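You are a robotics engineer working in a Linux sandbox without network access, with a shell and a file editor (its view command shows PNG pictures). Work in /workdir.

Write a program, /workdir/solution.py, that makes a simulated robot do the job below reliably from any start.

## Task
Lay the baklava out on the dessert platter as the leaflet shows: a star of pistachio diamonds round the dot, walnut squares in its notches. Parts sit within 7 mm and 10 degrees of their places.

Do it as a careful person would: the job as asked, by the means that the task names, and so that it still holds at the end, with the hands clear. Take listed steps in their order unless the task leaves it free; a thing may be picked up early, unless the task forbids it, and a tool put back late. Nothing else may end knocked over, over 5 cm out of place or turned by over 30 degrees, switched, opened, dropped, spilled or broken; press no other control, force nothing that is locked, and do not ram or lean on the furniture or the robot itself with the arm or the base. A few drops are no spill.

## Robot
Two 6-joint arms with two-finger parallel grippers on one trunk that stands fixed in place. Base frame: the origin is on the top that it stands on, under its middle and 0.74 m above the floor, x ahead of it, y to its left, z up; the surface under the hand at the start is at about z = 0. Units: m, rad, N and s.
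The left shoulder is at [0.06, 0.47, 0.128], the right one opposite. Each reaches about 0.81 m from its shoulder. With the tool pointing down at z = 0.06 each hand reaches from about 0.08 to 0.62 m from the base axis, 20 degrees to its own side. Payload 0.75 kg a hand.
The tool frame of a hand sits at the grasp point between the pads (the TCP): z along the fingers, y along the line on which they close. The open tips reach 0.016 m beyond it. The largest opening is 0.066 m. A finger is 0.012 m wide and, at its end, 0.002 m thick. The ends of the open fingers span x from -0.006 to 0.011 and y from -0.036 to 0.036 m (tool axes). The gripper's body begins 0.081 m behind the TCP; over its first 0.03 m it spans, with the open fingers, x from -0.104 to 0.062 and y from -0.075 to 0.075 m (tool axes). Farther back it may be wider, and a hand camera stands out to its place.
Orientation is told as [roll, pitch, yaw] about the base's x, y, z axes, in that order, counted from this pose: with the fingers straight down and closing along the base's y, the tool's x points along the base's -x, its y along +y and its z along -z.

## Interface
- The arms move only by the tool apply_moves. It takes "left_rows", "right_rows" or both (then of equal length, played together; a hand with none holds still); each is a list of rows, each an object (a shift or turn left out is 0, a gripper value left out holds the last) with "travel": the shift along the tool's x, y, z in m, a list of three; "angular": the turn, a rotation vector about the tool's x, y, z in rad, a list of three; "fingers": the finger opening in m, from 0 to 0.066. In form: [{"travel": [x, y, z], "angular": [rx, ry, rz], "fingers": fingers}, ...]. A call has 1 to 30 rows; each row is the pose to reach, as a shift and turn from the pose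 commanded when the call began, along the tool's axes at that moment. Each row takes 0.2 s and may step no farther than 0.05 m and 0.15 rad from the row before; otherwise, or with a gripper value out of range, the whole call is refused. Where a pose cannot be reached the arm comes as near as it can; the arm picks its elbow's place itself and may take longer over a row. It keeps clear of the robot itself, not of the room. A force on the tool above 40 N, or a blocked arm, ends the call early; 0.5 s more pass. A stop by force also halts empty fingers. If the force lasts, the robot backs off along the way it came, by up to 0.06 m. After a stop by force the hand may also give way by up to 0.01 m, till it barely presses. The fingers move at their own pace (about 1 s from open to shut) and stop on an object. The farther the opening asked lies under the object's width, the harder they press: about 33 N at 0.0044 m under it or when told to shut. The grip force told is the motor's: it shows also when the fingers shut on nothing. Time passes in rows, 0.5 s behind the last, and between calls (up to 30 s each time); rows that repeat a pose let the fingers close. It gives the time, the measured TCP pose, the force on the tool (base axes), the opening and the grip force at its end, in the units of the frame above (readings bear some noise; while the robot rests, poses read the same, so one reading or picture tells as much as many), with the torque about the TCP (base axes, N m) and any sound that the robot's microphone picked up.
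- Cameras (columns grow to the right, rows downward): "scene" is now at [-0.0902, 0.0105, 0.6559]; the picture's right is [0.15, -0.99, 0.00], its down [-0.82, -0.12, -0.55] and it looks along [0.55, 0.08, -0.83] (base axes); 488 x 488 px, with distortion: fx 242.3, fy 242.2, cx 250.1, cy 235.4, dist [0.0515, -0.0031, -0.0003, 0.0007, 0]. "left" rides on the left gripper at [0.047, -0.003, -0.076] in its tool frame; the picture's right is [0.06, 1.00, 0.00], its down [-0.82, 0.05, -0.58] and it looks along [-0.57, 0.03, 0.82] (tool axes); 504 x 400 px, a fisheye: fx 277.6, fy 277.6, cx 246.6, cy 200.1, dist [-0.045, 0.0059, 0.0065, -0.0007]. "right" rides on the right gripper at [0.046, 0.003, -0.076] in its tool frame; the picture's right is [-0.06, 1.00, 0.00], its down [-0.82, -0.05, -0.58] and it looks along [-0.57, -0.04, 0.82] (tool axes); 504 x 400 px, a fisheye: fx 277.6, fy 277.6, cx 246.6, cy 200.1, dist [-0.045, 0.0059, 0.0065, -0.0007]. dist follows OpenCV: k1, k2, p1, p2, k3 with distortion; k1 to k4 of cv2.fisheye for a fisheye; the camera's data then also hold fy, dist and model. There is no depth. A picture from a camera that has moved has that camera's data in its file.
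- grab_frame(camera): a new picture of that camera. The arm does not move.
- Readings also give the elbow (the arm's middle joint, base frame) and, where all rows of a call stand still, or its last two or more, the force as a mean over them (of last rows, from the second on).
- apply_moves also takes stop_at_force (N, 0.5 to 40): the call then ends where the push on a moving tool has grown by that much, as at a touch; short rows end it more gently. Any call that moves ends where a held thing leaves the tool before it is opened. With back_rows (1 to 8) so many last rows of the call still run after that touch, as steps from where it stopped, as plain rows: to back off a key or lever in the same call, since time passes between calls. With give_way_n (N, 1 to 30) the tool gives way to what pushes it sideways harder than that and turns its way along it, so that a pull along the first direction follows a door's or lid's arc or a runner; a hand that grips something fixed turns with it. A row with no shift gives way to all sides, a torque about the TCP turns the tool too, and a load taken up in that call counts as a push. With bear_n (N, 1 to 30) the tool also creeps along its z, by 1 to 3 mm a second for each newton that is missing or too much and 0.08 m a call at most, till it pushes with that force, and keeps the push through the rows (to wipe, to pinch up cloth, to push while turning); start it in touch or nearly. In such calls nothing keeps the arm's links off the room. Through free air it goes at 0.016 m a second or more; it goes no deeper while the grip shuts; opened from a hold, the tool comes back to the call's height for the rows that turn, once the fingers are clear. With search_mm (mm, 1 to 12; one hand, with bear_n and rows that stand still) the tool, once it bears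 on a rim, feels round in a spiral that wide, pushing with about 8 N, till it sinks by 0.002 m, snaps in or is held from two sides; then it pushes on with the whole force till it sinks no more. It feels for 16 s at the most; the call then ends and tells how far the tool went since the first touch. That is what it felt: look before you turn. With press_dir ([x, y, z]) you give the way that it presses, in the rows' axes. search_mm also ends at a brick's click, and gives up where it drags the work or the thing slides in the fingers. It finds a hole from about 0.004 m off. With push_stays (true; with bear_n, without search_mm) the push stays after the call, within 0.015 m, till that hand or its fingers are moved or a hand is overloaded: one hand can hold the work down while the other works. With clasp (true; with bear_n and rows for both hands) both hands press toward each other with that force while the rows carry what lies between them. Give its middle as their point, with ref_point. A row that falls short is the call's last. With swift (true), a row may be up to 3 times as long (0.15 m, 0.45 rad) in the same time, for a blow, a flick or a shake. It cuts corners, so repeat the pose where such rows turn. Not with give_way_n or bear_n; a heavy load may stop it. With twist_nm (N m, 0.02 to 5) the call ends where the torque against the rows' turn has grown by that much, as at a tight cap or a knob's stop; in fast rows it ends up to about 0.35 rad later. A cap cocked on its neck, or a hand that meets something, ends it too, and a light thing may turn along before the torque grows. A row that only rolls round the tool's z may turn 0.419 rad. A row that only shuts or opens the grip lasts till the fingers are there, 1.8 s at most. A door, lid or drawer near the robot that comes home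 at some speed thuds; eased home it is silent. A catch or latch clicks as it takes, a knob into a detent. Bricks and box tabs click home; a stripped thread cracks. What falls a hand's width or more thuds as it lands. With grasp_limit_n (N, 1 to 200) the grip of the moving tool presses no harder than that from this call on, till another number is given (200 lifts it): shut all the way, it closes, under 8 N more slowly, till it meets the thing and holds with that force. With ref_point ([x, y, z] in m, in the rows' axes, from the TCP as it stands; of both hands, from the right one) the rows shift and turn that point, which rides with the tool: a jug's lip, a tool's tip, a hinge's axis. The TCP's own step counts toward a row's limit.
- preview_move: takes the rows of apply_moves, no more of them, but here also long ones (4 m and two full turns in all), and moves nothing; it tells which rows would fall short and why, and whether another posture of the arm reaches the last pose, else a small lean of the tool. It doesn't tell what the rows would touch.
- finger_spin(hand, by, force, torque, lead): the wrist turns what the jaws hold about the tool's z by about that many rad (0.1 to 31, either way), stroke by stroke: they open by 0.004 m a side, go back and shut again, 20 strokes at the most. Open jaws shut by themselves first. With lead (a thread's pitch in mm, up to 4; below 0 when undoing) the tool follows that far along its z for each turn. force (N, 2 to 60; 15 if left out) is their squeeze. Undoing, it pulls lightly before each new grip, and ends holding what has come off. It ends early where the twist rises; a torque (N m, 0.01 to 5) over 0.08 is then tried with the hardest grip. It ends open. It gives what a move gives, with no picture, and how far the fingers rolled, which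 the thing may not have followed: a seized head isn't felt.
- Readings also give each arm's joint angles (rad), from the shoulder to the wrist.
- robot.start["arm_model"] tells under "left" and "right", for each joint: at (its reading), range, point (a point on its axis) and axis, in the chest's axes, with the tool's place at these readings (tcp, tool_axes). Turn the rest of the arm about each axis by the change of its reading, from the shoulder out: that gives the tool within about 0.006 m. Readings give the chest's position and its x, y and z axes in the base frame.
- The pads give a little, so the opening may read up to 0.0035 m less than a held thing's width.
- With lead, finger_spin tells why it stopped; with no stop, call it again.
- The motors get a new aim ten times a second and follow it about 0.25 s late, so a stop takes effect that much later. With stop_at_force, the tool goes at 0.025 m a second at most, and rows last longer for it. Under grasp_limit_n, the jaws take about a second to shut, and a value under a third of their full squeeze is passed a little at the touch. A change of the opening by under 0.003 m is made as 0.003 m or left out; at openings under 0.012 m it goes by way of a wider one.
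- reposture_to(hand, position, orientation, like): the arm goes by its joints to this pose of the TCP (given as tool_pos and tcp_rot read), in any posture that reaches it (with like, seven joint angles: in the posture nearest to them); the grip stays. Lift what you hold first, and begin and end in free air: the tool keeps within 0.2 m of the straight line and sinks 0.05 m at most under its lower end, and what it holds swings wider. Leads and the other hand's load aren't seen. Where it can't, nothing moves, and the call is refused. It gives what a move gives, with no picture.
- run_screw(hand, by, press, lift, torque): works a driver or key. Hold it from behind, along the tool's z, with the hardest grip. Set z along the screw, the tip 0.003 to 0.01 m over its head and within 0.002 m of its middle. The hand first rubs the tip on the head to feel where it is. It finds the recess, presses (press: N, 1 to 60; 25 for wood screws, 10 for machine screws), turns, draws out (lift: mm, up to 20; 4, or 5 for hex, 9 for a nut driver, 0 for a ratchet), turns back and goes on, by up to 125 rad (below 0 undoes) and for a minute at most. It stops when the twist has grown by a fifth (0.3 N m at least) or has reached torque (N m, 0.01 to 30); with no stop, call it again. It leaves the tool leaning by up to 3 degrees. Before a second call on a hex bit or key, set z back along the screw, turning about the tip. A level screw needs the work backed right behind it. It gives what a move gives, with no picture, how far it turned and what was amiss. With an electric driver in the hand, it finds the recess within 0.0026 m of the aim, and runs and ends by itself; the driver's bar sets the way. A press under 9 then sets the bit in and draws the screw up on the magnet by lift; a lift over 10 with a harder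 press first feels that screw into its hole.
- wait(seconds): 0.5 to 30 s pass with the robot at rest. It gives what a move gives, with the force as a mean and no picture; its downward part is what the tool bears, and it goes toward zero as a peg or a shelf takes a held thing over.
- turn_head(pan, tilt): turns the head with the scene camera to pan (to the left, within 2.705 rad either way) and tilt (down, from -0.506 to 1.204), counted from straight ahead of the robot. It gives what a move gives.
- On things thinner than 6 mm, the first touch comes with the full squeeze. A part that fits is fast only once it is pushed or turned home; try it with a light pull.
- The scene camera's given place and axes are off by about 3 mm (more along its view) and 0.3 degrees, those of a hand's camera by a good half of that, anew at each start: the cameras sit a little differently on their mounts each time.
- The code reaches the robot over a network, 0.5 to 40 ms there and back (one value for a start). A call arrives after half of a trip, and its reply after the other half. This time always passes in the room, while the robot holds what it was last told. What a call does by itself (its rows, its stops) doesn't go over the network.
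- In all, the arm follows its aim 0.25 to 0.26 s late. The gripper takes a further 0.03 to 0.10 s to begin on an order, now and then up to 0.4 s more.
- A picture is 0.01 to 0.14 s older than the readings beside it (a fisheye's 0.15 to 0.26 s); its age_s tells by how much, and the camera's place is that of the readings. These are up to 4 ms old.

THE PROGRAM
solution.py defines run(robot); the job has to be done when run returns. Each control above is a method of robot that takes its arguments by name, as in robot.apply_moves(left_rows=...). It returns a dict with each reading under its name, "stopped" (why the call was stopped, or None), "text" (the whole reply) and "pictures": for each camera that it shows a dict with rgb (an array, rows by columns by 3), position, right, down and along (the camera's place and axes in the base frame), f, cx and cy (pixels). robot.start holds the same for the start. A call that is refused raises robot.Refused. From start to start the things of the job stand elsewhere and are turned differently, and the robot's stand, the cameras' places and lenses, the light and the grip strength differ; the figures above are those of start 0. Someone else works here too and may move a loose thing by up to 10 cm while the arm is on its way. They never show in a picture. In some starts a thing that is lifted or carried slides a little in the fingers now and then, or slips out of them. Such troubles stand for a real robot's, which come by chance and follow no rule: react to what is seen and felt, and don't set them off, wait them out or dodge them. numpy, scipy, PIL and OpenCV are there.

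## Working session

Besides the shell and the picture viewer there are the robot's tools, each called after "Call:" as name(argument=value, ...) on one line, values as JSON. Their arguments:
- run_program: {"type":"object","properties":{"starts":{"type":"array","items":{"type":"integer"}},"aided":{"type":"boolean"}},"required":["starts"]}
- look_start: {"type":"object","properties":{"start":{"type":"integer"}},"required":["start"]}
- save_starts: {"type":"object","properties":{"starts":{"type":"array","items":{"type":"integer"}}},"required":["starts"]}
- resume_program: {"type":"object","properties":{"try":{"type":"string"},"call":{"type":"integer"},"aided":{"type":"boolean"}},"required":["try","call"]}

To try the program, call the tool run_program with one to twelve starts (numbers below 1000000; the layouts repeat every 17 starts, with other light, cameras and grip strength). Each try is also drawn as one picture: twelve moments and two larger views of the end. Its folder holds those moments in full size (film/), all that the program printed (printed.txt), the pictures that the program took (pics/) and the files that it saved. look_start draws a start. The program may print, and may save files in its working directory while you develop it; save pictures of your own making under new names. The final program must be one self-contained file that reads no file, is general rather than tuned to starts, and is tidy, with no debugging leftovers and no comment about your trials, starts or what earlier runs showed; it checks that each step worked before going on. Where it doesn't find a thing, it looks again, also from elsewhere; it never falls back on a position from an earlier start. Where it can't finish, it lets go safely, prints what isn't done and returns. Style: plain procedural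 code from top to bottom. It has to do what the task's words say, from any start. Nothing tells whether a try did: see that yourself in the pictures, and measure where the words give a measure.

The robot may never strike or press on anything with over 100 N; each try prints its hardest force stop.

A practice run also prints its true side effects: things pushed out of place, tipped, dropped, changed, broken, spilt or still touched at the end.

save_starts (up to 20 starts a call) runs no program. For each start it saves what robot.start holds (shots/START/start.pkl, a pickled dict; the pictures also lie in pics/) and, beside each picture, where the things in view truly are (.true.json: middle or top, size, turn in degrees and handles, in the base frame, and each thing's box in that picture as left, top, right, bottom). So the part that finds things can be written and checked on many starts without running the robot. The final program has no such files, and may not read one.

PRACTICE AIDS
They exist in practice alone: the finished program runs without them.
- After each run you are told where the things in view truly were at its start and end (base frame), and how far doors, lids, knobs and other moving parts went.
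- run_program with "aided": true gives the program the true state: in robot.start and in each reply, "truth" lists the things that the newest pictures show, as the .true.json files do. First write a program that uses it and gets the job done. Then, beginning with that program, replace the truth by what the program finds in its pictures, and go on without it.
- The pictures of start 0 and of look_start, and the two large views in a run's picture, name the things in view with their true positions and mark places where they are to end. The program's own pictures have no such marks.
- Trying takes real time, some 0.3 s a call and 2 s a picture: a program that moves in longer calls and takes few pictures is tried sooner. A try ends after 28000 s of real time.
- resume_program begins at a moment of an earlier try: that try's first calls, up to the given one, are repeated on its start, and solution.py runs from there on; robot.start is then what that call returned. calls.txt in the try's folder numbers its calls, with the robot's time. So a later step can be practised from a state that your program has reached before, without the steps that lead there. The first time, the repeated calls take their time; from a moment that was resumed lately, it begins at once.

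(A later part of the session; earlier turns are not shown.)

Call:
run_program(starts=[15,11,5,2], aided=true)

```text
start 15: the program ran to its end; ended at 963 s after 714 calls; force stops 0; side effects: none; picture: runs/007_start15/film.png
truly, at the start (base frame, m): dessert platter middle [0.366, 0.007, 0.008], turned 179.0 degrees; pistachio baklava middle [0.235, 0.358, 0.018], turned -80.0 degrees; pistachio baklava middle [0.249, 0.253, 0.018], turned -82.0 degrees; pistachio baklava middle [0.304, 0.371, 0.018], turned -85.0 degrees; pistachio baklava middle [0.325, 0.263, 0.018], turned -83.0 degrees; pistachio baklava middle [0.381, 0.384, 0.018], turned -76.0 degrees; pistachio baklava middle [0.397, 0.276, 0.018], turned -80.0 degrees; pistachio baklava middle [0.45, 0.395, 0.018], turned -80.0 degrees; pistachio baklava middle [0.471, 0.291, 0.018], turned -85.0 degrees; walnut baklava middle [0.208, -0.225, 0.018], turned -96.0 degrees; walnut baklava middle [0.203, -0.308, 0.018], turned -98.0 degrees; walnut baklava middle [0.279, -0.229, 0.018], turned -94.0 degrees; walnut baklava middle [0.274, -0.311, 0.018], turned -95.0 degrees; walnut baklava middle [0.354, -0.235, 0.018], turned -97.0 degrees; walnut baklava middle [0.349, -0.317, 0.018], turned -91.0 degrees; walnut baklava middle [0.428, -0.237, 0.018], turned -91.0 degrees
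truly, at the end (base frame, m): dessert platter middle [0.366, 0.006, 0.008], turned 179.0 degrees; pistachio baklava middle [0.337, 0.053, 0.022], turned -70.0 degrees; pistachio baklava middle [0.396, -0.025, 0.022], turned -46.0 degrees; pistachio baklava middle [0.367, 0.052, 0.022], turned -92.0 degrees; pistachio baklava middle [0.359, -0.037, 0.022], turned -91.0 degrees; pistachio baklava middle [0.375, 0.384, 0.018], turned -77.0 degrees; pistachio baklava middle [0.323, 0.007, 0.022], turned -1.0 degrees; pistachio baklava middle [0.45, 0.395, 0.018], turned -80.0 degrees; pistachio baklava middle [0.407, 0.022, 0.022], turned -3.0 degrees; walnut baklava middle [0.208, -0.225, 0.018], turned -96.0 degrees; walnut baklava middle [0.203, -0.308, 0.018], turned -98.0 degrees; walnut baklava middle [0.279, -0.229, 0.018], turned -94.0 degrees; walnut baklava middle [0.274, -0.311, 0.018], turned -95.0 degrees; walnut baklava middle [0.354, -0.235, 0.018], turned -97.0 degrees; walnut baklava middle [0.349, -0.317, 0.018], turned -91.0 degrees; walnut baklava middle [0.428, -0.237, 0.018], turned -91.0 degrees
Traceback (most recent call last):
  File "solution.py", line 1150, in run
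    try: _run(_Proxy(robot))
         ~~~~^^^^^^^^^^^^^^^
  File "solution.py", line 1095, in run
    put_back(robot, arm, piece["kind"], grip)
    ~~~~~~~~^^^^^^^^^^^^^^^^^^^^^^^^^^^^^^^^^
  File "solution.py", line 1024, in put_back
    settle(robot, arm, raised(grip, CARRY_HEIGHT), grip)
                       ~~~~~~^^^^^^^^^^^^^^^^^^^^
  File "solution.py", line 69, in raised
    return pose((0, 0, height)) @ frame
           ~~~~~~~~~~~~~~~~~~~~~^~~~~~~
ValueError: matmul: Input operand 1 does not have enough dimensions (has 0, gufunc core with signature (n?,k),(k,m?)->(n?,m?) requires 1)

calls 714 pics 196 sim 963.4 cpu 95 stops [(711, 'stopped in row 6 (right hand): the held ')]
n=4 yaw 0.1 p182:1.2/1 p22:16.2/1 p315:0.2/0 p90:2.1/0

start 11: the program ran to its end; ended at 1516 s after 1005 calls; force stops 0; side effects: none; picture: runs/007_start11/film.png
truly, at the start (base frame, m): dessert platter middle [0.411, -0.097, 0.008], turned -87.0 degrees; pistachio baklava middle [0.245, 0.301, 0.018], turned -99.0 degrees; pistachio baklava middle [0.225, 0.198, 0.018], turned -100.0 degrees; pistachio baklava middle [0.316, 0.292, 0.018], turned -104.0 degrees; pistachio baklava middle [0.3, 0.183, 0.018], turned -102.0 degrees; pistachio baklava middle [0.392, 0.279, 0.018], turned -95.0 degrees; pistachio baklava middle [0.373, 0.172, 0.018], turned -99.0 degrees; pistachio baklava middle [0.462, 0.267, 0.018], turned -99.0 degrees; pistachio baklava middle [0.448, 0.162, 0.018], turned -104.0 degrees; walnut baklava middle [0.27, -0.357, 0.018], turned -95.0 degrees; walnut baklava middle [0.266, -0.44, 0.018], turned -97.0 degrees; walnut baklava middle [0.34, -0.36, 0.018], turned -92.0 degrees; walnut baklava middle [0.337, -0.441, 0.018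], turned -94.0 degrees; walnut baklava middle [0.415, -0.363, 0.018], turned -96.0 degrees; walnut baklava middle [0.412, -0.445, 0.018], turned -89.0 degrees; walnut baklava middle [0.489, -0.364, 0.018], turned -89.0 degrees
truly, at the end (base frame, m): dessert platter middle [0.412, -0.095, 0.008], turned -87.0 degrees; pistachio baklava middle [0.245, 0.301, 0.018], turned -99.0 degrees; pistachio baklava middle [0.411, -0.053, 0.022], turned -87.0 degrees; pistachio baklava middle [0.312, 0.298, 0.018], turned -102.0 degrees; pistachio baklava middle [0.458, -0.092, 0.022], turned -179.0 degrees; pistachio baklava middle [0.345, -0.009, 0.022], turned 93.0 degrees; pistachio baklava middle [0.411, -0.137, 0.022], turned -89.0 degrees; pistachio baklava middle [0.399, 0.012, 0.022], turned 179.0 degrees; pistachio baklava middle [0.37, -0.097, 0.022], turned -178.0 degrees; walnut baklava middle [0.27, -0.357, 0.018], turned -95.0 degrees; walnut baklava middle [0.266, -0.44, 0.018], turned -97.0 degrees; walnut baklava middle [0.34, -0.36, 0.018], turned -92.0 degrees; walnut baklava middle [0.337, -0.441, 0.018], turned -94.0 degrees; walnut baklava middle [0.415, -0.363, 0.018], turned -96.0 degrees; walnut baklava middle [0.412, -0.445, 0.018], turned -89.0 degrees; walnut baklava middle [0.489, -0.364, 0.018], turned -89.0 degrees
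calls 1005 pics 313 sim 1515.7 cpu 166 stops []
n=5 yaw 1.4 p181:1.7/2 p267:2.3/1 p4:6.4/4 p89:1.3/1 p94:64.9/86

start 5: the program ran to its end; ended at 765 s after 513 calls; force stops 0; side effects: none; picture: runs/007_start5/film.png
truly, at the start (base frame, m): dessert platter middle [0.391, 0.106, 0.008], turned -90.0 degrees; pistachio baklava middle [0.286, 0.473, 0.018], turned -86.0 degrees; pistachio baklava middle [0.289, 0.368, 0.018], turned -88.0 degrees; pistachio baklava middle [0.357, 0.479, 0.018], turned -91.0 degrees; pistachio baklava middle [0.366, 0.369, 0.018], turned -89.0 degrees; pistachio baklava middle [0.434, 0.484, 0.018], turned -83.0 degrees; pistachio baklava middle [0.439, 0.374, 0.018], turned -87.0 degrees; pistachio baklava middle [0.505, 0.487, 0.018], turned -86.0 degrees; pistachio baklava middle [0.514, 0.381, 0.018], turned -91.0 degrees; walnut baklava middle [0.28, -0.147, 0.018], turned -104.0 degrees; walnut baklava middle [0.263, -0.229, 0.018], turned -106.0 degrees; walnut baklava middle [0.349, -0.162, 0.018], turned -102.0 degrees; walnut baklava middle [0.333, -0.242, 0.018], turned -103.0 degrees; walnut baklava middle [0.423, -0.177, 0.018], turned -105.0 degrees; walnut baklava middle [0.406, -0.258, 0.018], turned -99.0 degrees; walnut baklava middle [0.495, -0.19, 0.018], turned -99.0 degrees
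truly, at the end (base frame, m): dessert platter middle [0.392, 0.105, 0.008], turned -90.0 degrees; pistachio baklava middle [0.363, 0.075, 0.022], turned -136.0 degrees; pistachio baklava middle [0.435, 0.105, 0.022], turned -1.0 degrees; pistachio baklava middle [0.424, 0.075, 0.022], turned 135.0 degrees; pistachio baklava middle [0.348, 0.107, 0.022], turned 179.0 degrees; pistachio baklava middle [0.392, 0.148, 0.022], turned -91.0 degrees; pistachio baklava middle [0.391, 0.063, 0.022], turned -91.0 degrees; pistachio baklava middle [0.5, 0.484, 0.018], turned -84.0 degrees; pistachio baklava middle [0.376, 0.279, 0.014], turned -158.0 degrees; walnut baklava middle [0.28, -0.147, 0.018], turned -104.0 degrees; walnut baklava middle [0.263, -0.229, 0.018], turned -106.0 degrees; walnut baklava middle [0.349, -0.162, 0.018], turned -102.0 degrees; walnut baklava middle [0.333, -0.242, 0.018], turned -103.0 degrees; walnut baklava middle [0.423, -0.177, 0.018], turned -105.0 degrees; walnut baklava middle [0.406, -0.258, 0.018], turned -99.0 degrees; walnut baklava middle [0.495, -0.19, 0.018], turned -99.0 degrees
Traceback (most recent call last):
  File "solution.py", line 1150, in run
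    try: _run(_Proxy(robot))
         ~~~~^^^^^^^^^^^^^^^
  File "solution.py", line 1095, in run
    put_back(robot, arm, piece["kind"], grip)
    ~~~~~~~~^^^^^^^^^^^^^^^^^^^^^^^^^^^^^^^^^
  File "solution.py", line 1024, in put_back
    settle(robot, arm, raised(grip, CARRY_HEIGHT), grip)
                       ~~~~~~^^^^^^^^^^^^^^^^^^^^
  File "solution.py", line 69, in raised
    return pose((0, 0, height)) @ frame
           ~~~~~~~~~~~~~~~~~~~~~^~~~~~~
ValueError: matmul: Input operand 1 does not have enough dimensions (has 0, gufunc core with signature (n?,k),(k,m?)->(n?,m?) requires 1)

calls 513 pics 158 sim 764.6 cpu 83 stops [(510, 'stopped in row 6 (left hand): the held t')]
n=6 yaw 0.3 p179:0.7/1 p228:2.1/0 p271:0.8/2 p316:1.0/3 p360:0.2/0 p91:1.5/1

start 2: the program ran to its end; ended at 1087 s after 741 calls; force stops 0; side effects: none; picture: runs/007_start2/film.png
truly, at the start (base frame, m): dessert platter middle [0.397, -0.046, 0.008], turned -90.0 degrees; pistachio baklava middle [0.25, 0.354, 0.018], turned -101.0 degrees; pistachio baklava middle [0.227, 0.251, 0.018], turned -102.0 degrees; pistachio baklava middle [0.32, 0.342, 0.018], turned -106.0 degrees; pistachio baklava middle [0.301, 0.234, 0.018], turned -104.0 degrees; pistachio baklava middle [0.396, 0.327, 0.018], turned -97.0 degrees; pistachio baklava middle [0.373, 0.22, 0.018], turned -101.0 degrees; pistachio baklava middle [0.465, 0.312, 0.018], turned -101.0 degrees; pistachio baklava middle [0.448, 0.208, 0.018], turned -106.0 degrees; walnut baklava middle [0.266, -0.352, 0.018], turned -75.0 degrees; walnut baklava middle [0.291, -0.432, 0.018], turned -77.0 degrees; walnut baklava middle [0.333, -0.331, 0.018], turned -72.0 degrees; walnut baklava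 middle [0.359, -0.408, 0.018], turned -74.0 degrees; walnut baklava middle [0.405, -0.309, 0.018], turned -76.0 degrees; walnut baklava middle [0.431, -0.387, 0.018], turned -69.0 degrees; walnut baklava middle [0.475, -0.284, 0.018], turned -69.0 degrees
truly, at the end (base frame, m): dessert platter middle [0.398, -0.046, 0.008], turned -90.0 degrees; pistachio baklava middle [0.36, -0.075, 0.022], turned 55.0 degrees; pistachio baklava middle [0.306, -0.095, 0.022], turned 1.0 degrees; pistachio baklava middle [0.319, 0.345, 0.018], turned -107.0 degrees; pistachio baklava middle [0.44, -0.042, 0.022], turned -1.0 degrees; pistachio baklava middle [0.43, -0.072, 0.022], turned 132.0 degrees; pistachio baklava middle [0.398, -0.089, 0.022], turned -91.0 degrees; pistachio baklava middle [0.399, -0.003, 0.022], turned -87.0 degrees; pistachio baklava middle [0.355, -0.028, 0.028], turned 175.0 degrees; walnut baklava middle [0.266, -0.352, 0.018], turned -75.0 degrees; walnut baklava middle [0.291, -0.432, 0.018], turned -77.0 degrees; walnut baklava middle [0.333, -0.331, 0.018], turned -72.0 degrees; walnut baklava middle [0.359, -0.408, 0.018], turned -74.0 degrees; walnut baklava middle [0.405, -0.309, 0.018], turned -76.0 degrees; walnut baklava middle [0.431, -0.387, 0.018], turned -69.0 degrees; walnut baklava middle [0.475, -0.284, 0.018], turned -69.0 degrees
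calls 741 pics 206 sim 1087.0 cpu 107 stops []
n=2 yaw -0.4 p321:4.4/1 p88:1.8/4
```

```bash
cd /workdir; for s in 5 15; do echo == $s; grep -v -E "travel|follow \[|measure_platter (left|right) True|set_fingers" runs/007_start$s/events.txt | cut -c1-130 | head -48; done
```

```text
== 5
5 calibrate_mount right True [46.1, 3.6, -76.3]
8 calibrate_mount left True [47.6, -2.6, -76.6]
10 survey True n=0 yaw 0.3 
15 recover right
18 find_supply pistachio [435.3, 379.4, 35.5] around 4
18 plan_move left lean 0 place [-0.0, -42.7, 25.6] direct
27 pick True
35 put_down True
39 survey True n=1 yaw 0.3 p268:1.5/0
41 find_supply pistachio [287.6, 366.5, 33.8] around 3
41 plan_move left lean 0 place [42.7, 0.0, 25.6] direct
47 pick True
54 put_down True
58 survey True n=2 yaw 0.3 p0:0.6/1 p268:1.6/0
60 find_supply pistachio [366.8, 369.2, 27.2] around 4
60 plan_move left lean 0 place [-42.7, 0.0, 25.6] direct
66 pick True
73 put_down True
77 survey True n=3 yaw 0.3 p0:0.5/1 p181:1.5/1 p268:1.7/0
79 find_supply pistachio [515.5, 381.9, 27.9] around 2
79 plan_move left lean 0 place [0.0, 42.7, 25.6] direct
86 pick True
88 follow None
92 put_down True
96 survey True n=4 yaw 0.2 p0:0.6/1 p181:1.5/1 p268:1.8/0 p90:0.6/1
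98 find_supply pistachio [357.3, 477.0, 34.7] around 2
98 plan_move left lean 0 place [30.2, -30.2, 25.6] direct
105 pick True
128 measure_platter left False [390.6, 106.1, 8.0] yaw 0.6 tilt [1.0, -0.3] drop 0.1
138 put_down False
147 survey True n=4 yaw 0.3 p181:1.4/0 p265:3.6/1 p42:43.9/82 p91:48.5/22
147 plan_move left lean 0 place [42.7, 0.0, 25.6] direct
154 pick True
160 put_down True
164 survey True n=4 yaw 0.3 p181:1.3/0 p1:1.0/1 p265:3.7/1 p42:43.9/82
164 plan_move left lean 0 place [0.0, 42.7, 25.6] direct
170 pick True
177 put_down True
181 survey True n=4 yaw 0.3 p181:1.3/1 p1:1.1/1 p265:3.6/1 p91:0.5/0
183 find_supply pistachio [435.8, 482.9, 28.2] around 2
183 plan_move left lean 0 place [-30.2, -30.2, 25.6] direct
190 pick True
192 follow None
194 follow None
204 follow None
209 follow None
215 follow None
221 follow None
== 15
5 calibrate_mount right True [46.3, 4.0, -76.9]
8 calibrate_mount left True [47.3, -2.6, -75.0]
10 survey True n=0 yaw -2.4 
14 find_supply pistachio [319.2, 262.9, 37.0] around 4
14 plan_move left lean -8 place [-0.0, -42.7, 25.6] direct
23 pick True
38 put_down True
42 survey True n=1 yaw -2.2 p268:1.6/0
44 find_supply pistachio [396.5, 272.8, 32.3] around 4
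44 plan_move left lean 0 place [-42.7, 0.0, 25.6] direct
50 pick True
60 put_down True
64 survey True n=2 yaw -2.4 p181:0.9/0 p268:1.8/0
66 find_supply pistachio [470.3, 288.6, 34.3] around 2
66 plan_move left lean -8 place [42.7, 0.0, 25.6] direct
72 pick True
88 put_down True
92 survey True n=3 yaw -2.5 p0:0.6/0 p181:1.0/0 p268:2.0/1
94 find_supply pistachio [304.6, 370.6, 35.4] around 3
94 plan_move left lean 0 place [0.0, 42.7, 25.6] direct
101 pick True
114 put_down True
118 survey True n=3 yaw -2.4 p181:1.0/0 p1:0.9/0 p268:1.9/0
120 find_supply pistachio [248.4, 249.6, 29.8] around 2
120 plan_move left lean 0 place [0.0, 42.7, 25.6] direct
127 pick True
132 follow None
137 follow None
137 put_down True
141 survey True n=3 yaw -2.3 p181:0.8/0 p1:0.7/0 p268:2.0/1
143 find_supply pistachio [233.8, 354.3, 32.0] around 1
143 plan_move left lean 0 place [0.0, 42.7, 25.6] direct
150 pick True
156 follow None
162 follow None
162 put_down True
166 survey True n=2 yaw -2.2 p181:0.7/0 p268:2.0/1
168 find_supply pistachio [378.7, 381.6, 37.5] around 1
168 plan_move left lean -8 place [42.7, 0.0, 25.6] direct
175 pick True
181 follow None
185 follow None
192 follow None
199 follow None
206 follow None
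213 follow None
218 follow None
225 follow None
```

```bash
cd /workdir; cat > show.py <<'EOF'
"""show.py run:call[,call..] ... -> v/a.png montage (raw pictures)"""
import sys,cv2,glob,numpy as np
ims=[]
for a in sys.argv[1:]:
    run,calls=a.split(':')
    for c in calls.split(','):
        f=sorted(glob.glob(f'/workdir/runs/{run}/pics/{int(c):03d}_*.png'))
        im=cv2.resize(cv2.imread(f[0]),(504,400)) if f else np.zeros((400,504,3),'u1')
        ims.append(cv2.putText(im,f'{run[-7:]} {c}',(5,390),0,0.6,(0,255,0),2))
n=4 if len(ims)>6 else 3 if len(ims)>4 else min(len(ims),2); ims+=[0*ims[0]]*(-len(ims)%n)
cv2.imwrite('/workdir/v/a.png',np.vstack([np.hstack(ims[i:i+n]) for i in range(0,len(ims),n)]))
EOF
python3 show.py 007_start15:114,118,132,141 007_start5:88,128,147,192; awk '$1>=105 && $1<=138' runs/007_start5/events.txt | cut -c1-140 | head -40;  awk '$1>=11 && $1<=16' runs/007_start5/events.txt
```

```text
105 travel left True goal [358.9, 482.1, 79.0] err [-0.0, -0.0, 0.2] rot [-0.1, 0.1, 0.1] w 0.0281 t 181.8
105 pick True
106 travel left True goal [424.7, 73.4, 83.1] err [0.8, 1.1, 2.0] rot [0.1, -0.3, 0.2] w 0.0281 t 187.1
107 follow [423.8, 78.0, 77.8] moved [-0.3, -0.0, 0.1] rot [0.2, -0.5, -0.1] n [-0.8, -0.3]
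107 measure_platter left True [390.7, 105.4, 8.0] yaw 0.4 tilt [0.9, -0.3] drop -0.1
108 travel left True goal [424.0, 72.2, 53.0] err [0.6, 0.5, -0.3] rot [0.2, -0.0, -0.0] w 0.0281 t 190.3
109 follow [422.5, 76.6, 46.1] moved [-0.2, 0.5, 0.8] rot [0.4, -0.2, 0.0] n [-0.2, -0.6]
109 measure_platter left True [390.6, 106.0, 8.0] yaw 0.5 tilt [0.9, -0.3] drop 0.1
110 travel left True goal [424.2, 72.5, 39.8] err [0.4, -0.2, 1.0] rot [0.2, 0.0, -0.2] w 0.0281 t 192.0
111 follow [422.4, 76.5, 35.2] moved [-0.1, 0.3, 1.0] rot [0.4, -0.0, -0.1] n [0.0, -0.6]
111 measure_platter left True [390.8, 106.0, 8.0] yaw 0.6 tilt [1.0, -0.3] drop -0.0
112 travel left True goal [424.6, 72.4, 38.8] err [0.1, -0.3, 1.2] rot [-0.1, -0.3, -0.2] w 0.0281 t 193.5
113 follow [422.4, 76.2, 35.4] moved [-0.0, 0.1, 1.1] rot [0.4, 0.2, -0.2] n [-0.1, -0.3]
113 measure_platter left True [390.6, 105.9, 8.0] yaw 0.6 tilt [1.0, -0.3] drop 0.1
114 travel left True goal [424.4, 72.1, 37.8] err [0.6, -0.3, 1.0] rot [-0.2, -0.2, 0.1] w 0.0281 t 194.9
115 follow [422.6, 76.1, 35.1] moved [-0.1, 0.1, 0.9] rot [0.4, 0.2, -0.4] n [-0.1, -0.2]
115 measure_platter left True [390.7, 105.7, 8.0] yaw 0.6 tilt [1.0, -0.4] drop 0.0
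116 travel left True goal [424.6, 71.8, 36.9] err [0.4, -0.0, 1.9] rot [-0.1, -0.2, -0.1] w 0.0281 t 196.4
117 travel left True goal [424.6, 71.8, 36.9] err [0.5, -0.9, 1.8] rot [-0.2, -0.2, -0.1] w 0.0281 t 197.6
118 travel left True goal [424.6, 71.8, 36.9] err [-0.6, 0.4, 1.7] rot [-0.0, 0.0, -0.1] w 0.0281 t 198.7
119 follow [421.6, 76.5, 35.3] moved [-0.0, -0.1, 0.4] rot [0.4, 0.1, -0.1] n [0.1, -0.4]
119 measure_platter left True [390.3, 106.4, 8.0] yaw 0.6 tilt [0.9, -0.5] drop 0.1
120 travel left True goal [424.2, 72.6, 36.5] err [-0.0, -0.5, 1.4] rot [-0.1, 0.2, 0.0] w 0.0281 t 200.2
121 follow [421.8, 76.4, 35.1] moved [-0.0, 0.1, 0.5] rot [0.5, -0.0, -0.2] n [0.1, -0.4]
121 measure_platter left True [390.7, 105.9, 8.0] yaw 0.6 tilt [1.0, -0.3] drop 0.0
122 travel left True goal [424.6, 72.0, 36.0] err [0.1, -0.4, 2.2] rot [-0.1, 0.0, -0.2] w 0.0281 t 201.6
123 travel left True goal [424.6, 72.0, 36.0] err [0.4, -0.4, 1.1] rot [-0.3, -0.2, 0.2] w 0.0281 t 202.8
124 follow [422.5, 75.9, 35.1] moved [-0.1, 0.0, 0.8] rot [0.3, 0.1, -0.0] n [-0.1, -0.0]
124 measure_platter left True [390.6, 106.1, 8.0] yaw 0.6 tilt [1.0, -0.3] drop 0.1
125 travel left True goal [424.6, 72.2, 35.2] err [0.6, -0.8, 1.5] rot [-0.1, -0.2, 0.1] w 0.0281 t 204.2
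126 travel left True goal [424.6, 72.2, 35.2] err [0.7, -0.8, 1.3] rot [-0.2, -0.3, 0.1] w 0.0281 t 205.4
127 travel left True goal [424.6, 72.2, 35.2] err [0.3, -0.3, 0.5] rot [-0.2, -0.3, 0.1] w 0.0281 t 206.5
128 follow [422.4, 76.1, 34.9] moved [0.1, -0.1, 1.2] rot [0.2, 0.3, -0.0] n [-0.0, 0.0]
128 measure_platter left False [390.6, 106.1, 8.0] yaw 0.6 tilt [1.0, -0.3] drop 0.1
129 travel left True goal [424.8, 71.9, 77.7] err [-0.9, 1.0, -1.9] rot [0.5, 0.4, 0.2] w 0.0281 t 208.6
130 travel left True goal [366.9, 136.1, 208.4] err [0.6, -0.8, -1.7] rot [0.1, 0.1, 0.0] w 0.0281 t 211.2
131 measure_platter left True [391.5, 106.8, 8.0] yaw 0.4 tilt [1.1, -0.3] drop 0.5
132 travel left True goal [425.3, 72.9, 76.4] err [-0.6, -0.7, -2.3] rot [0.2, -0.2, 0.1] w 0.0281 t 213.8
133 follow [422.3, 76.2, 73.3] moved [-0.0, -0.1, -0.0] rot [0.1, -0.4, 0.2] n [-0.6, -0.4]
133 measure_platter left True [390.8, 105.4, 8.0] yaw 0.6 tilt [1.0, -0.3] drop -0.3
11 travel left True goal [319.9, 470.1, 220.0] err [-0.0, -0.1, -0.3] rot [-0.0, 0.1, -0.3] w 0.0659 t 24.4
15 recover right
15 travel right False goal [-67.2, -360.4, 230.4] err [145.1, -44.6, 31.9] rot [-0.4, 0.1, -52.8] w 0.0659 t 34.0
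16 travel right True goal [319.9, -469.9, 220.0] err [0.7, 0.3, -0.4] rot [-0.0, 0.0, 0.2] w 0.0659 t 38.0
```

View /workdir/v/a.png

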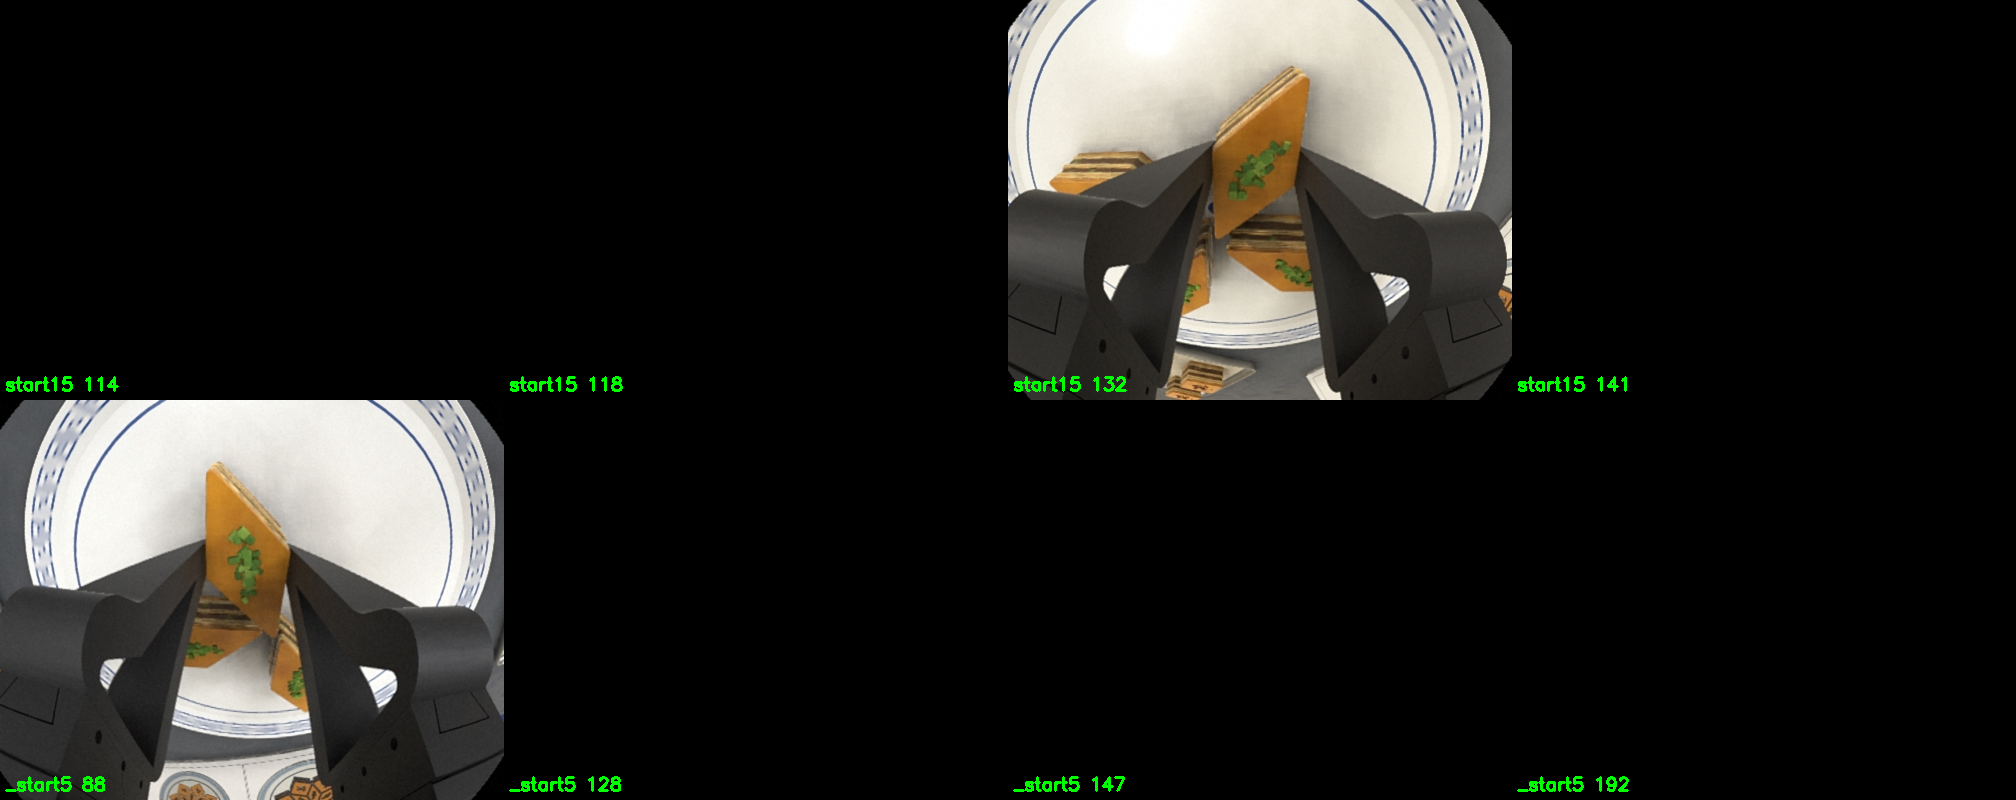

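```bash
cd /workdir && ls && wc -l src/*.py && cat src/a_base.py src/b_move.py
```

```text
Q.pkl
__pycache__
build.sh
ed.py
geo.py
kin.py
leaf.py
lib0.py
m1.py
m2.py
m3.py
m4.py
m5.py
m6.py
m7.py
m8.py
pics
replay.py
ringfit.py
runs
shots
show.py
solution.py
src
start0
t1.py
t2.py
t3.py
t4.py
t5.py
t6.py
v
views.py
  137 src/a_base.py
  216 src/b_move.py
  312 src/c_see.py
  134 src/d_plan.py
  297 src/e_job.py
   61 src/z_dev.py
 1157 total
"""Lays baklava out on the dessert platter: a star of eight pistachio diamonds round the dot and
eight walnut squares in its notches, in the order of the leaflet.

Poses are 4 x 4 matrices. A piece's frame sits in the middle of its top, with x along its long
diagonal. The platter's frame sits on its dot, with x along a point of the star.
"""
import cv2
import numpy as np
from numpy.linalg import inv, norm
from scipy.ndimage import gaussian_filter1d, map_coordinates, minimum_filter1d, uniform_filter1d
from scipy.spatial.transform import Rotation

# The things (m).
HALF_DIAGONALS = {"pistachio": (0.0372, 0.0154), "walnut": (0.0297, 0.0297)}
SYMMETRY = {"pistachio": np.pi, "walnut": np.pi / 2}
PIECE_HEIGHT = 0.0256
TRAY_TOPS = 0.004 + PIECE_HEIGHT
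FLOOR_Z = 0.008
RING_RADIUS = 0.115
RIM_RADIUS = 0.1492
RIM_RISE = 0.008

# The key pattern on the platter's rim: two of its waves (per turn), from 0.129 m outward, mm by mm.
RIM_WAVES = {56: np.array([1, 4, 8, 4, -3, 0, 4, 5, -1j, -4j, -5j, 2j, 3j, -2j, -13j, -4j]) / 20,
             32: np.array([1, 2, 4, 4, 3, 4, 7, 8, 8, 8, 6, 4, 3, 3, 2, 0]) / 20}

# The leaflet: kind, distance from the dot and directions (degrees) of each step's pieces.
STEPS = [("pistachio", 0.0427, (0, 90, 180, 270)),
         ("pistachio", 0.0427, (45, 135, 225, 315)),
         ("walnut", 0.0786, (22.5, 112.5, 202.5, 292.5)),
         ("walnut", 0.0786, (67.5, 157.5, 247.5, 337.5))]

# The arm and the gripper (m, N).
JOINTS = [0, 1, 3, 4, 5, 6]
TOOL_DOWN = np.diag([-1.0, 1.0, -1.0, 1.0])
WRIST_TO_TCP = 0.2
ARM_LENGTH = 0.606
FULL_OPENING = 0.066
PAD_X = 0.0038
TIP_Z = 0.0155
GRIP_DEPTH = 0.008
GRIP_FORCE = 3.0
FINGER_THICKNESS = 0.0045
RELEASE_PLAY = 0.0015
CARRY_HEIGHT = 0.042
LEANS = np.radians([0, 8, -8, 16, -16, 24, -24])

# How far a fitted pose may stray from the expected one, along and about x, y and z (m, rad).
UNKNOWN = (0.02, 0.02, 0.01, 0.05, 0.05, 0.2)
ON_LEVEL = (0.02, 0.02, 0.0005, 0.005, 0.005, 0.2)
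NEARLY_LEVEL = (0.02, 0.02, 0.004, 0.015, 0.015, 0.2)
IN_HAND = (0.02, 0.02, 0.003, 0.03, 0.03, 0.1)


# ---------------------------------------------------------------- geometry

def pose(position=(0, 0, 0), turn=(0, 0, 0)):
    frame = np.eye(4)
    frame[:3, :3] = cv2.Rodrigues(np.array(turn, float))[0]
    frame[:3, 3] = position
    return frame


def level(x, y, z, yaw=0.0):
    return pose((x, y, z), (0, 0, yaw))


def raised(frame, height):
    return pose((0, 0, height)) @ frame


def apply(frame, points):
    return np.asarray(points) @ frame[:3, :3].T + frame[:3, 3]


def turn_of(frame):
    return Rotation.from_matrix(frame[:3, :3]).as_rotvec()


def difference(goal, frame):
    """The shift and the turn from one pose to another."""
    return np.r_[goal[:3, 3] - frame[:3, 3], turn_of(goal @ inv(frame))]


def yaw_of(frame):
    return np.arctan2(frame[1, 0], frame[0, 0])


def apart(first, second):
    """Horizontal distance between two poses."""
    return norm(first[:2, 3] - second[:2, 3])


def wrap(angle, period=2 * np.pi):
    return (angle + period / 2) % period - period / 2


def unit(vectors):
    return vectors / norm(vectors, axis=-1, keepdims=True)


def circle(count):
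    angles = np.arange(count) * 2 * np.pi / count
    return np.c_[np.cos(angles), np.sin(angles), np.zeros(count)]


def corners(kind):
    long, short = HALF_DIAGONALS[kind]
    return np.array([[long, 0, 0], [0, short, 0], [-long, 0, 0], [0, -short, 0]])


def face_normals(kind):
    long, short = HALF_DIAGONALS[kind]
    return unit(np.array([[short, long, 0], [-short, long, 0], [-short, -long, 0], [short, -long, 0]]))


def width_of(kind):
    return 2 * face_normals(kind)[0] @ corners(kind)[0]


def outline(piece):
    return apply(piece["pose"], corners(piece["kind"]))[:, :2]


def gap(first, second, shifts=np.zeros(2)):
    """Clear distance between two parallelograms (negative if they overlap), the first one shifted."""
    sides = np.vstack([first - np.roll(first, 1, 0), second - np.roll(second, 1, 0)])
    axes = unit(sides[:, ::-1] * [1, -1]).T
    return ((second @ axes).min(0) - (first @ axes).max(0) - shifts @ axes).max(-1)


def turned_like(kind, frame, model):
    """Of the poses that leave a piece looking the same, the one that is turned most like the model."""
    yaw = yaw_of(inv(frame) @ model)
    return frame @ level(0, 0, 0, yaw - wrap(yaw, SYMMETRY[kind]))


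# ---------------------------------------------------------------- arms

def make_arm(robot, name):
    """Everything that is known about one arm; the camera's mount, tilt and drop are refined later."""
    start = robot.start
    model = start["arm_model"][name]
    chest = np.array(start["chest position"])
    tool = pose(np.array(model["tcp"]) + chest)
    tool[:3, :3] = Rotation.from_matrix(np.array(model["tool_axes"]).T).as_matrix()
    arm = {"name": name, "tool": tool,
           "at": np.array(model["at"])[JOINTS],
           "limits": np.array(model["range"])[JOINTS],
           "points": np.array(model["point"])[JOINTS] + chest,
           "axes": unit(np.array(model["axis"])[JOINTS]),
           "shoulder": np.array(model["point"][1]) + chest,
           "tilt": np.zeros(3), "drop": 0.0, "learnt": np.zeros((2, 6)),
           "parked": False, "holding": False}
    note_readings(arm, start)
    arm["mount"] = inv(arm["read"]) @ camera_pose(start["pictures"][name])
    return arm


def forward(arm, q):
    """The tool's pose and the Jacobian at these joint angles."""
    frame, points, axes = np.eye(4), [], []
    for point, axis, angle in zip(arm["points"], arm["axes"], q - arm["at"]):
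        points.append(apply(frame, point))
        axes.append(frame[:3, :3] @ axis)
        frame = frame @ pose(point, axis * angle) @ pose(-point)
    frame = frame @ arm["tool"]
    return frame, np.vstack([np.cross(axes, frame[:3, 3] - points).T, np.transpose(axes)])


def inverse(arm, goal, q):
    """The joint angles near q that give the tool this pose."""
    for _ in range(40):
        frame, jacobian = forward(arm, q)
        miss = difference(goal, frame)
        if abs(miss).max() < 1e-6:
            break
        step = np.linalg.lstsq(jacobian, miss, rcond=1e-4)[0]
        q = q + step * min(1.0, 0.3 / abs(step).max())
    return np.r_[q[:5], wrap(q[5])]


def wrist_offset(arm, tool):
    return apply(tool, (0, 0, -WRIST_TO_TCP)) - arm["shoulder"]


def azimuth(arm, tool):
    offset = wrist_offset(arm, tool)
    return np.arctan2(offset[1], offset[0])


def roll_of(arm, tool):
    return wrap(yaw_of(tool @ TOOL_DOWN) - azimuth(arm, tool))


def corrected(arm, tool, sign):
    """From the motors' reading to the true pose (sign 1) or back (sign -1)."""
    tilt = apply(level(0, 0, 0, azimuth(arm, tool)), arm["tilt"])
    frame = pose(turn=sign * tilt) @ tool
    frame[:3, 3] = tool[:3, 3] - [0, 0, sign * arm["drop"]]
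    return frame


def tool_pose(arm):
    return corrected(arm, arm["read"], 1)


def in_reach(arm, tool, spare=0.0):
    """Whether the elbow, the shoulder and the wrist allow this pose, with some length to spare."""
    tool = corrected(arm, tool, -1)
    offset = wrist_offset(arm, tool)
    length = norm(offset) + spare
    if not 0.18 < length < ARM_LENGTH - 0.007:
        return False
    shoulder = np.arccos(offset[2] / length) - np.arccos(length / ARM_LENGTH)
    return shoulder < arm["limits"][1, 1] - 0.02 and abs(roll_of(arm, tool)) < 2.85 - 20 * spare


def note_readings(arm, reply):
    """Blends the read joint angles and the read pose, which err in different ways."""
    name = arm["name"]
    turn = Rotation.from_euler("xyz", reply[name + "_tcp_rot"]).as_rotvec()
    read = pose(reply[name + "_tool_pos"], turn) @ TOOL_DOWN
    q = np.array(reply[name + "_joint angles"])[JOINTS]
    frame, jacobian = forward(arm, q)
    weighted = jacobian.T * [12, 12, 12, 0.5, 0.5, 0.5]
    arm["q"] = q + np.linalg.solve(weighted @ jacobian + np.eye(6), weighted @ difference(read, frame))
    arm["read"] = forward(arm, arm["q"])[0]
    arm["opening"] = reply[name + "_width"]


def lag(arm, q, way):
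    """How far from its command each joint comes to rest after turning up (1), down (-1) or not (0).

    Gravity and friction give two edges; between them a joint doesn't move."""
    extra = norm(wrist_offset(arm, forward(arm, q)[0])[:2]) - 0.45
    up = np.array([-4.3, 6 + 26 * extra, 4 + 7 * extra, -1.5, -2, -5.2]) / 1000 + arm["learnt"][0]
    down = np.array([4.3, 29 + 80 * extra, 18 + 12 * extra, 1.5, 2, 5.2]) / 1000 + arm["learnt"][1]
    return (up + down) / 2 + way * (up - down) / 2


def set_aim(robot, arm, aim):
    """Goes to a pose by the joints, after which the commanded pose is known exactly."""
    orientation = Rotation.from_matrix((aim @ TOOL_DOWN)[:3, :3]).as_euler("xyz")
    like = np.insert(inverse(arm, aim, arm["q"]), 2, 0.0)
    reply = robot.reposture_to(hand=arm["name"], position=aim[:3, 3].tolist(),
                               orientation=orientation.tolist(), like=like.tolist())
    arm["aim"] = aim
    note_readings(arm, reply)


def recover(robot, arm):
    """After a move that ended early: rises into free air and takes up a known command again."""
    up = arm["read"][2, :3]
    rows = [{"travel": (up * height).tolist()} for height in (0.01, 0.03, 0.05)]
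    note_readings(arm, robot.apply_moves(**{arm["name"] + "_rows": rows}))
    set_aim(robot, arm, forward(arm, np.clip(arm["q"] - lag(arm, arm["q"], 0), *arm["limits"].T))[0])


def play(robot, arm, commands, openings, **options):
    """Plays joint commands as rows. Tells whether the arm went through them all."""
    arm["parked"] = False
    for first in range(0, len(commands), 24):
        aims = [forward(arm, q)[0] for q in commands[first:first + 24]]
        rows = []
        for aim, opening in zip(aims, openings[first:]):
            step = inv(arm["aim"]) @ aim
            rows.append({"travel": step[:3, 3].tolist(), "angular": turn_of(step).tolist()})
            if opening is not None:
                rows[-1]["fingers"] = float(opening)
        reply = robot.apply_moves(**{arm["name"] + "_rows": rows}, **options)
        arm["aim"] = aims[-1]
        note_readings(arm, reply)
        off = arm["q"] - commands[first + len(aims) - 1] - lag(arm, arm["q"], 0)
        if reply["stopped"] or abs(off).max() > 0.08:
            recover(robot, arm)
            return False
    return True


def straight_path(arm, q, goal):
    """Joint angles, one set a row, that ease the tool along a straight line to the goal."""
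    q_goal = inverse(arm, goal, q)
    frames = [forward(arm, between)[0] for between in np.linspace(q, q_goal, 7)]
    length = norm(goal[:3, 3] - frames[0][:3, 3])
    turn = 6 * max(norm(turn_of(inv(first) @ second)) for first, second in zip(frames, frames[1:]))
    count, paces = int(np.sqrt(length / 0.004)), np.zeros(1)
    while paces.sum() < max(length / 0.032, turn / 0.125, abs(q_goal - q)[:3].max() / 0.12, 0.1):
        count += 1
        paces = np.minimum(np.minimum(np.arange(count) + 1, count - np.arange(count)) / 3.5, 1)
    path = [q]
    for share in np.cumsum(paces) / paces.sum():
        between = q + share * (q_goal - q)
        frame = forward(arm, between)[0]
        frame[:3, 3] = (1 - share) * frames[0][:3, 3] + share * goal[:3, 3]
        path.append(inverse(arm, frame, between))


def travel(robot, arm, *goals, opening=None):
    """Moves the tool through these poses, leading each joint by its lag, and learns that lag."""
    if not all(in_reach(arm, goal) for goal in goals):
        return False
    q, commands = arm["q"], []
    for goal in goals:
        path = straight_path(arm, q, corrected(arm, goal, -1))
        ways = np.sign(np.diff(path, axis=0)) * (np.ptp(path, axis=0) > 0.001)
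        commands += [at - lag(arm, at, way) for at, way in zip(path, [ways[0], *ways])]
        q = path[-1]
    commands.append(commands[-1])
    if not play(robot, arm, commands, [opening] * len(commands)):
        return False
    arm["learnt"] += 0.45 * (arm["q"] - q) * np.array([ways[-1] > 0, ways[-1] < 0])
    arm["learnt"] = np.clip(arm["learnt"], -0.02, 0.02)
    return True


def settle(robot, arm, *goals, within=0.0012, opening=None):
    """Travels, then repeats the last pose until the readings agree with it."""
    for _ in range(3):
        if not travel(robot, arm, *goals, opening=opening):
            return False
        if norm(difference(goals[-1], tool_pose(arm)) * [1, 1, 0.6, 0.03, 0.03, 0.03]) < within:
            break
        goals = goals[-1:]
    return True


def set_fingers(robot, arm, opening):
    """Takes the lead off the joints, so that they don't creep, and works the fingers gently."""
    rest = arm["q"] - lag(arm, arm["q"], 0)
    return play(robot, arm, [rest, rest, rest], [None, opening, opening], grasp_limit_n=GRIP_FORCE)


def rise(robot, arm, height):
    """Lifts the tool straight up, or as far as it reaches."""
    for part in (1.0, 0.75, 0.5, 0.25):
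        goal = raised(tool_pose(arm), part * height)
        if in_reach(arm, goal):
            return travel(robot, arm, goal)
    return False


def park_pose(arm):
    return level(*(arm["shoulder"][:2] + [0.26, 0]), 0.22) @ TOOL_DOWN


def park(robot, arm):
    """Takes a hand out of the other one's way and out of the scene camera's view."""
    if not arm["parked"]:
        arm["parked"] = travel(robot, arm, park_pose(arm))
```

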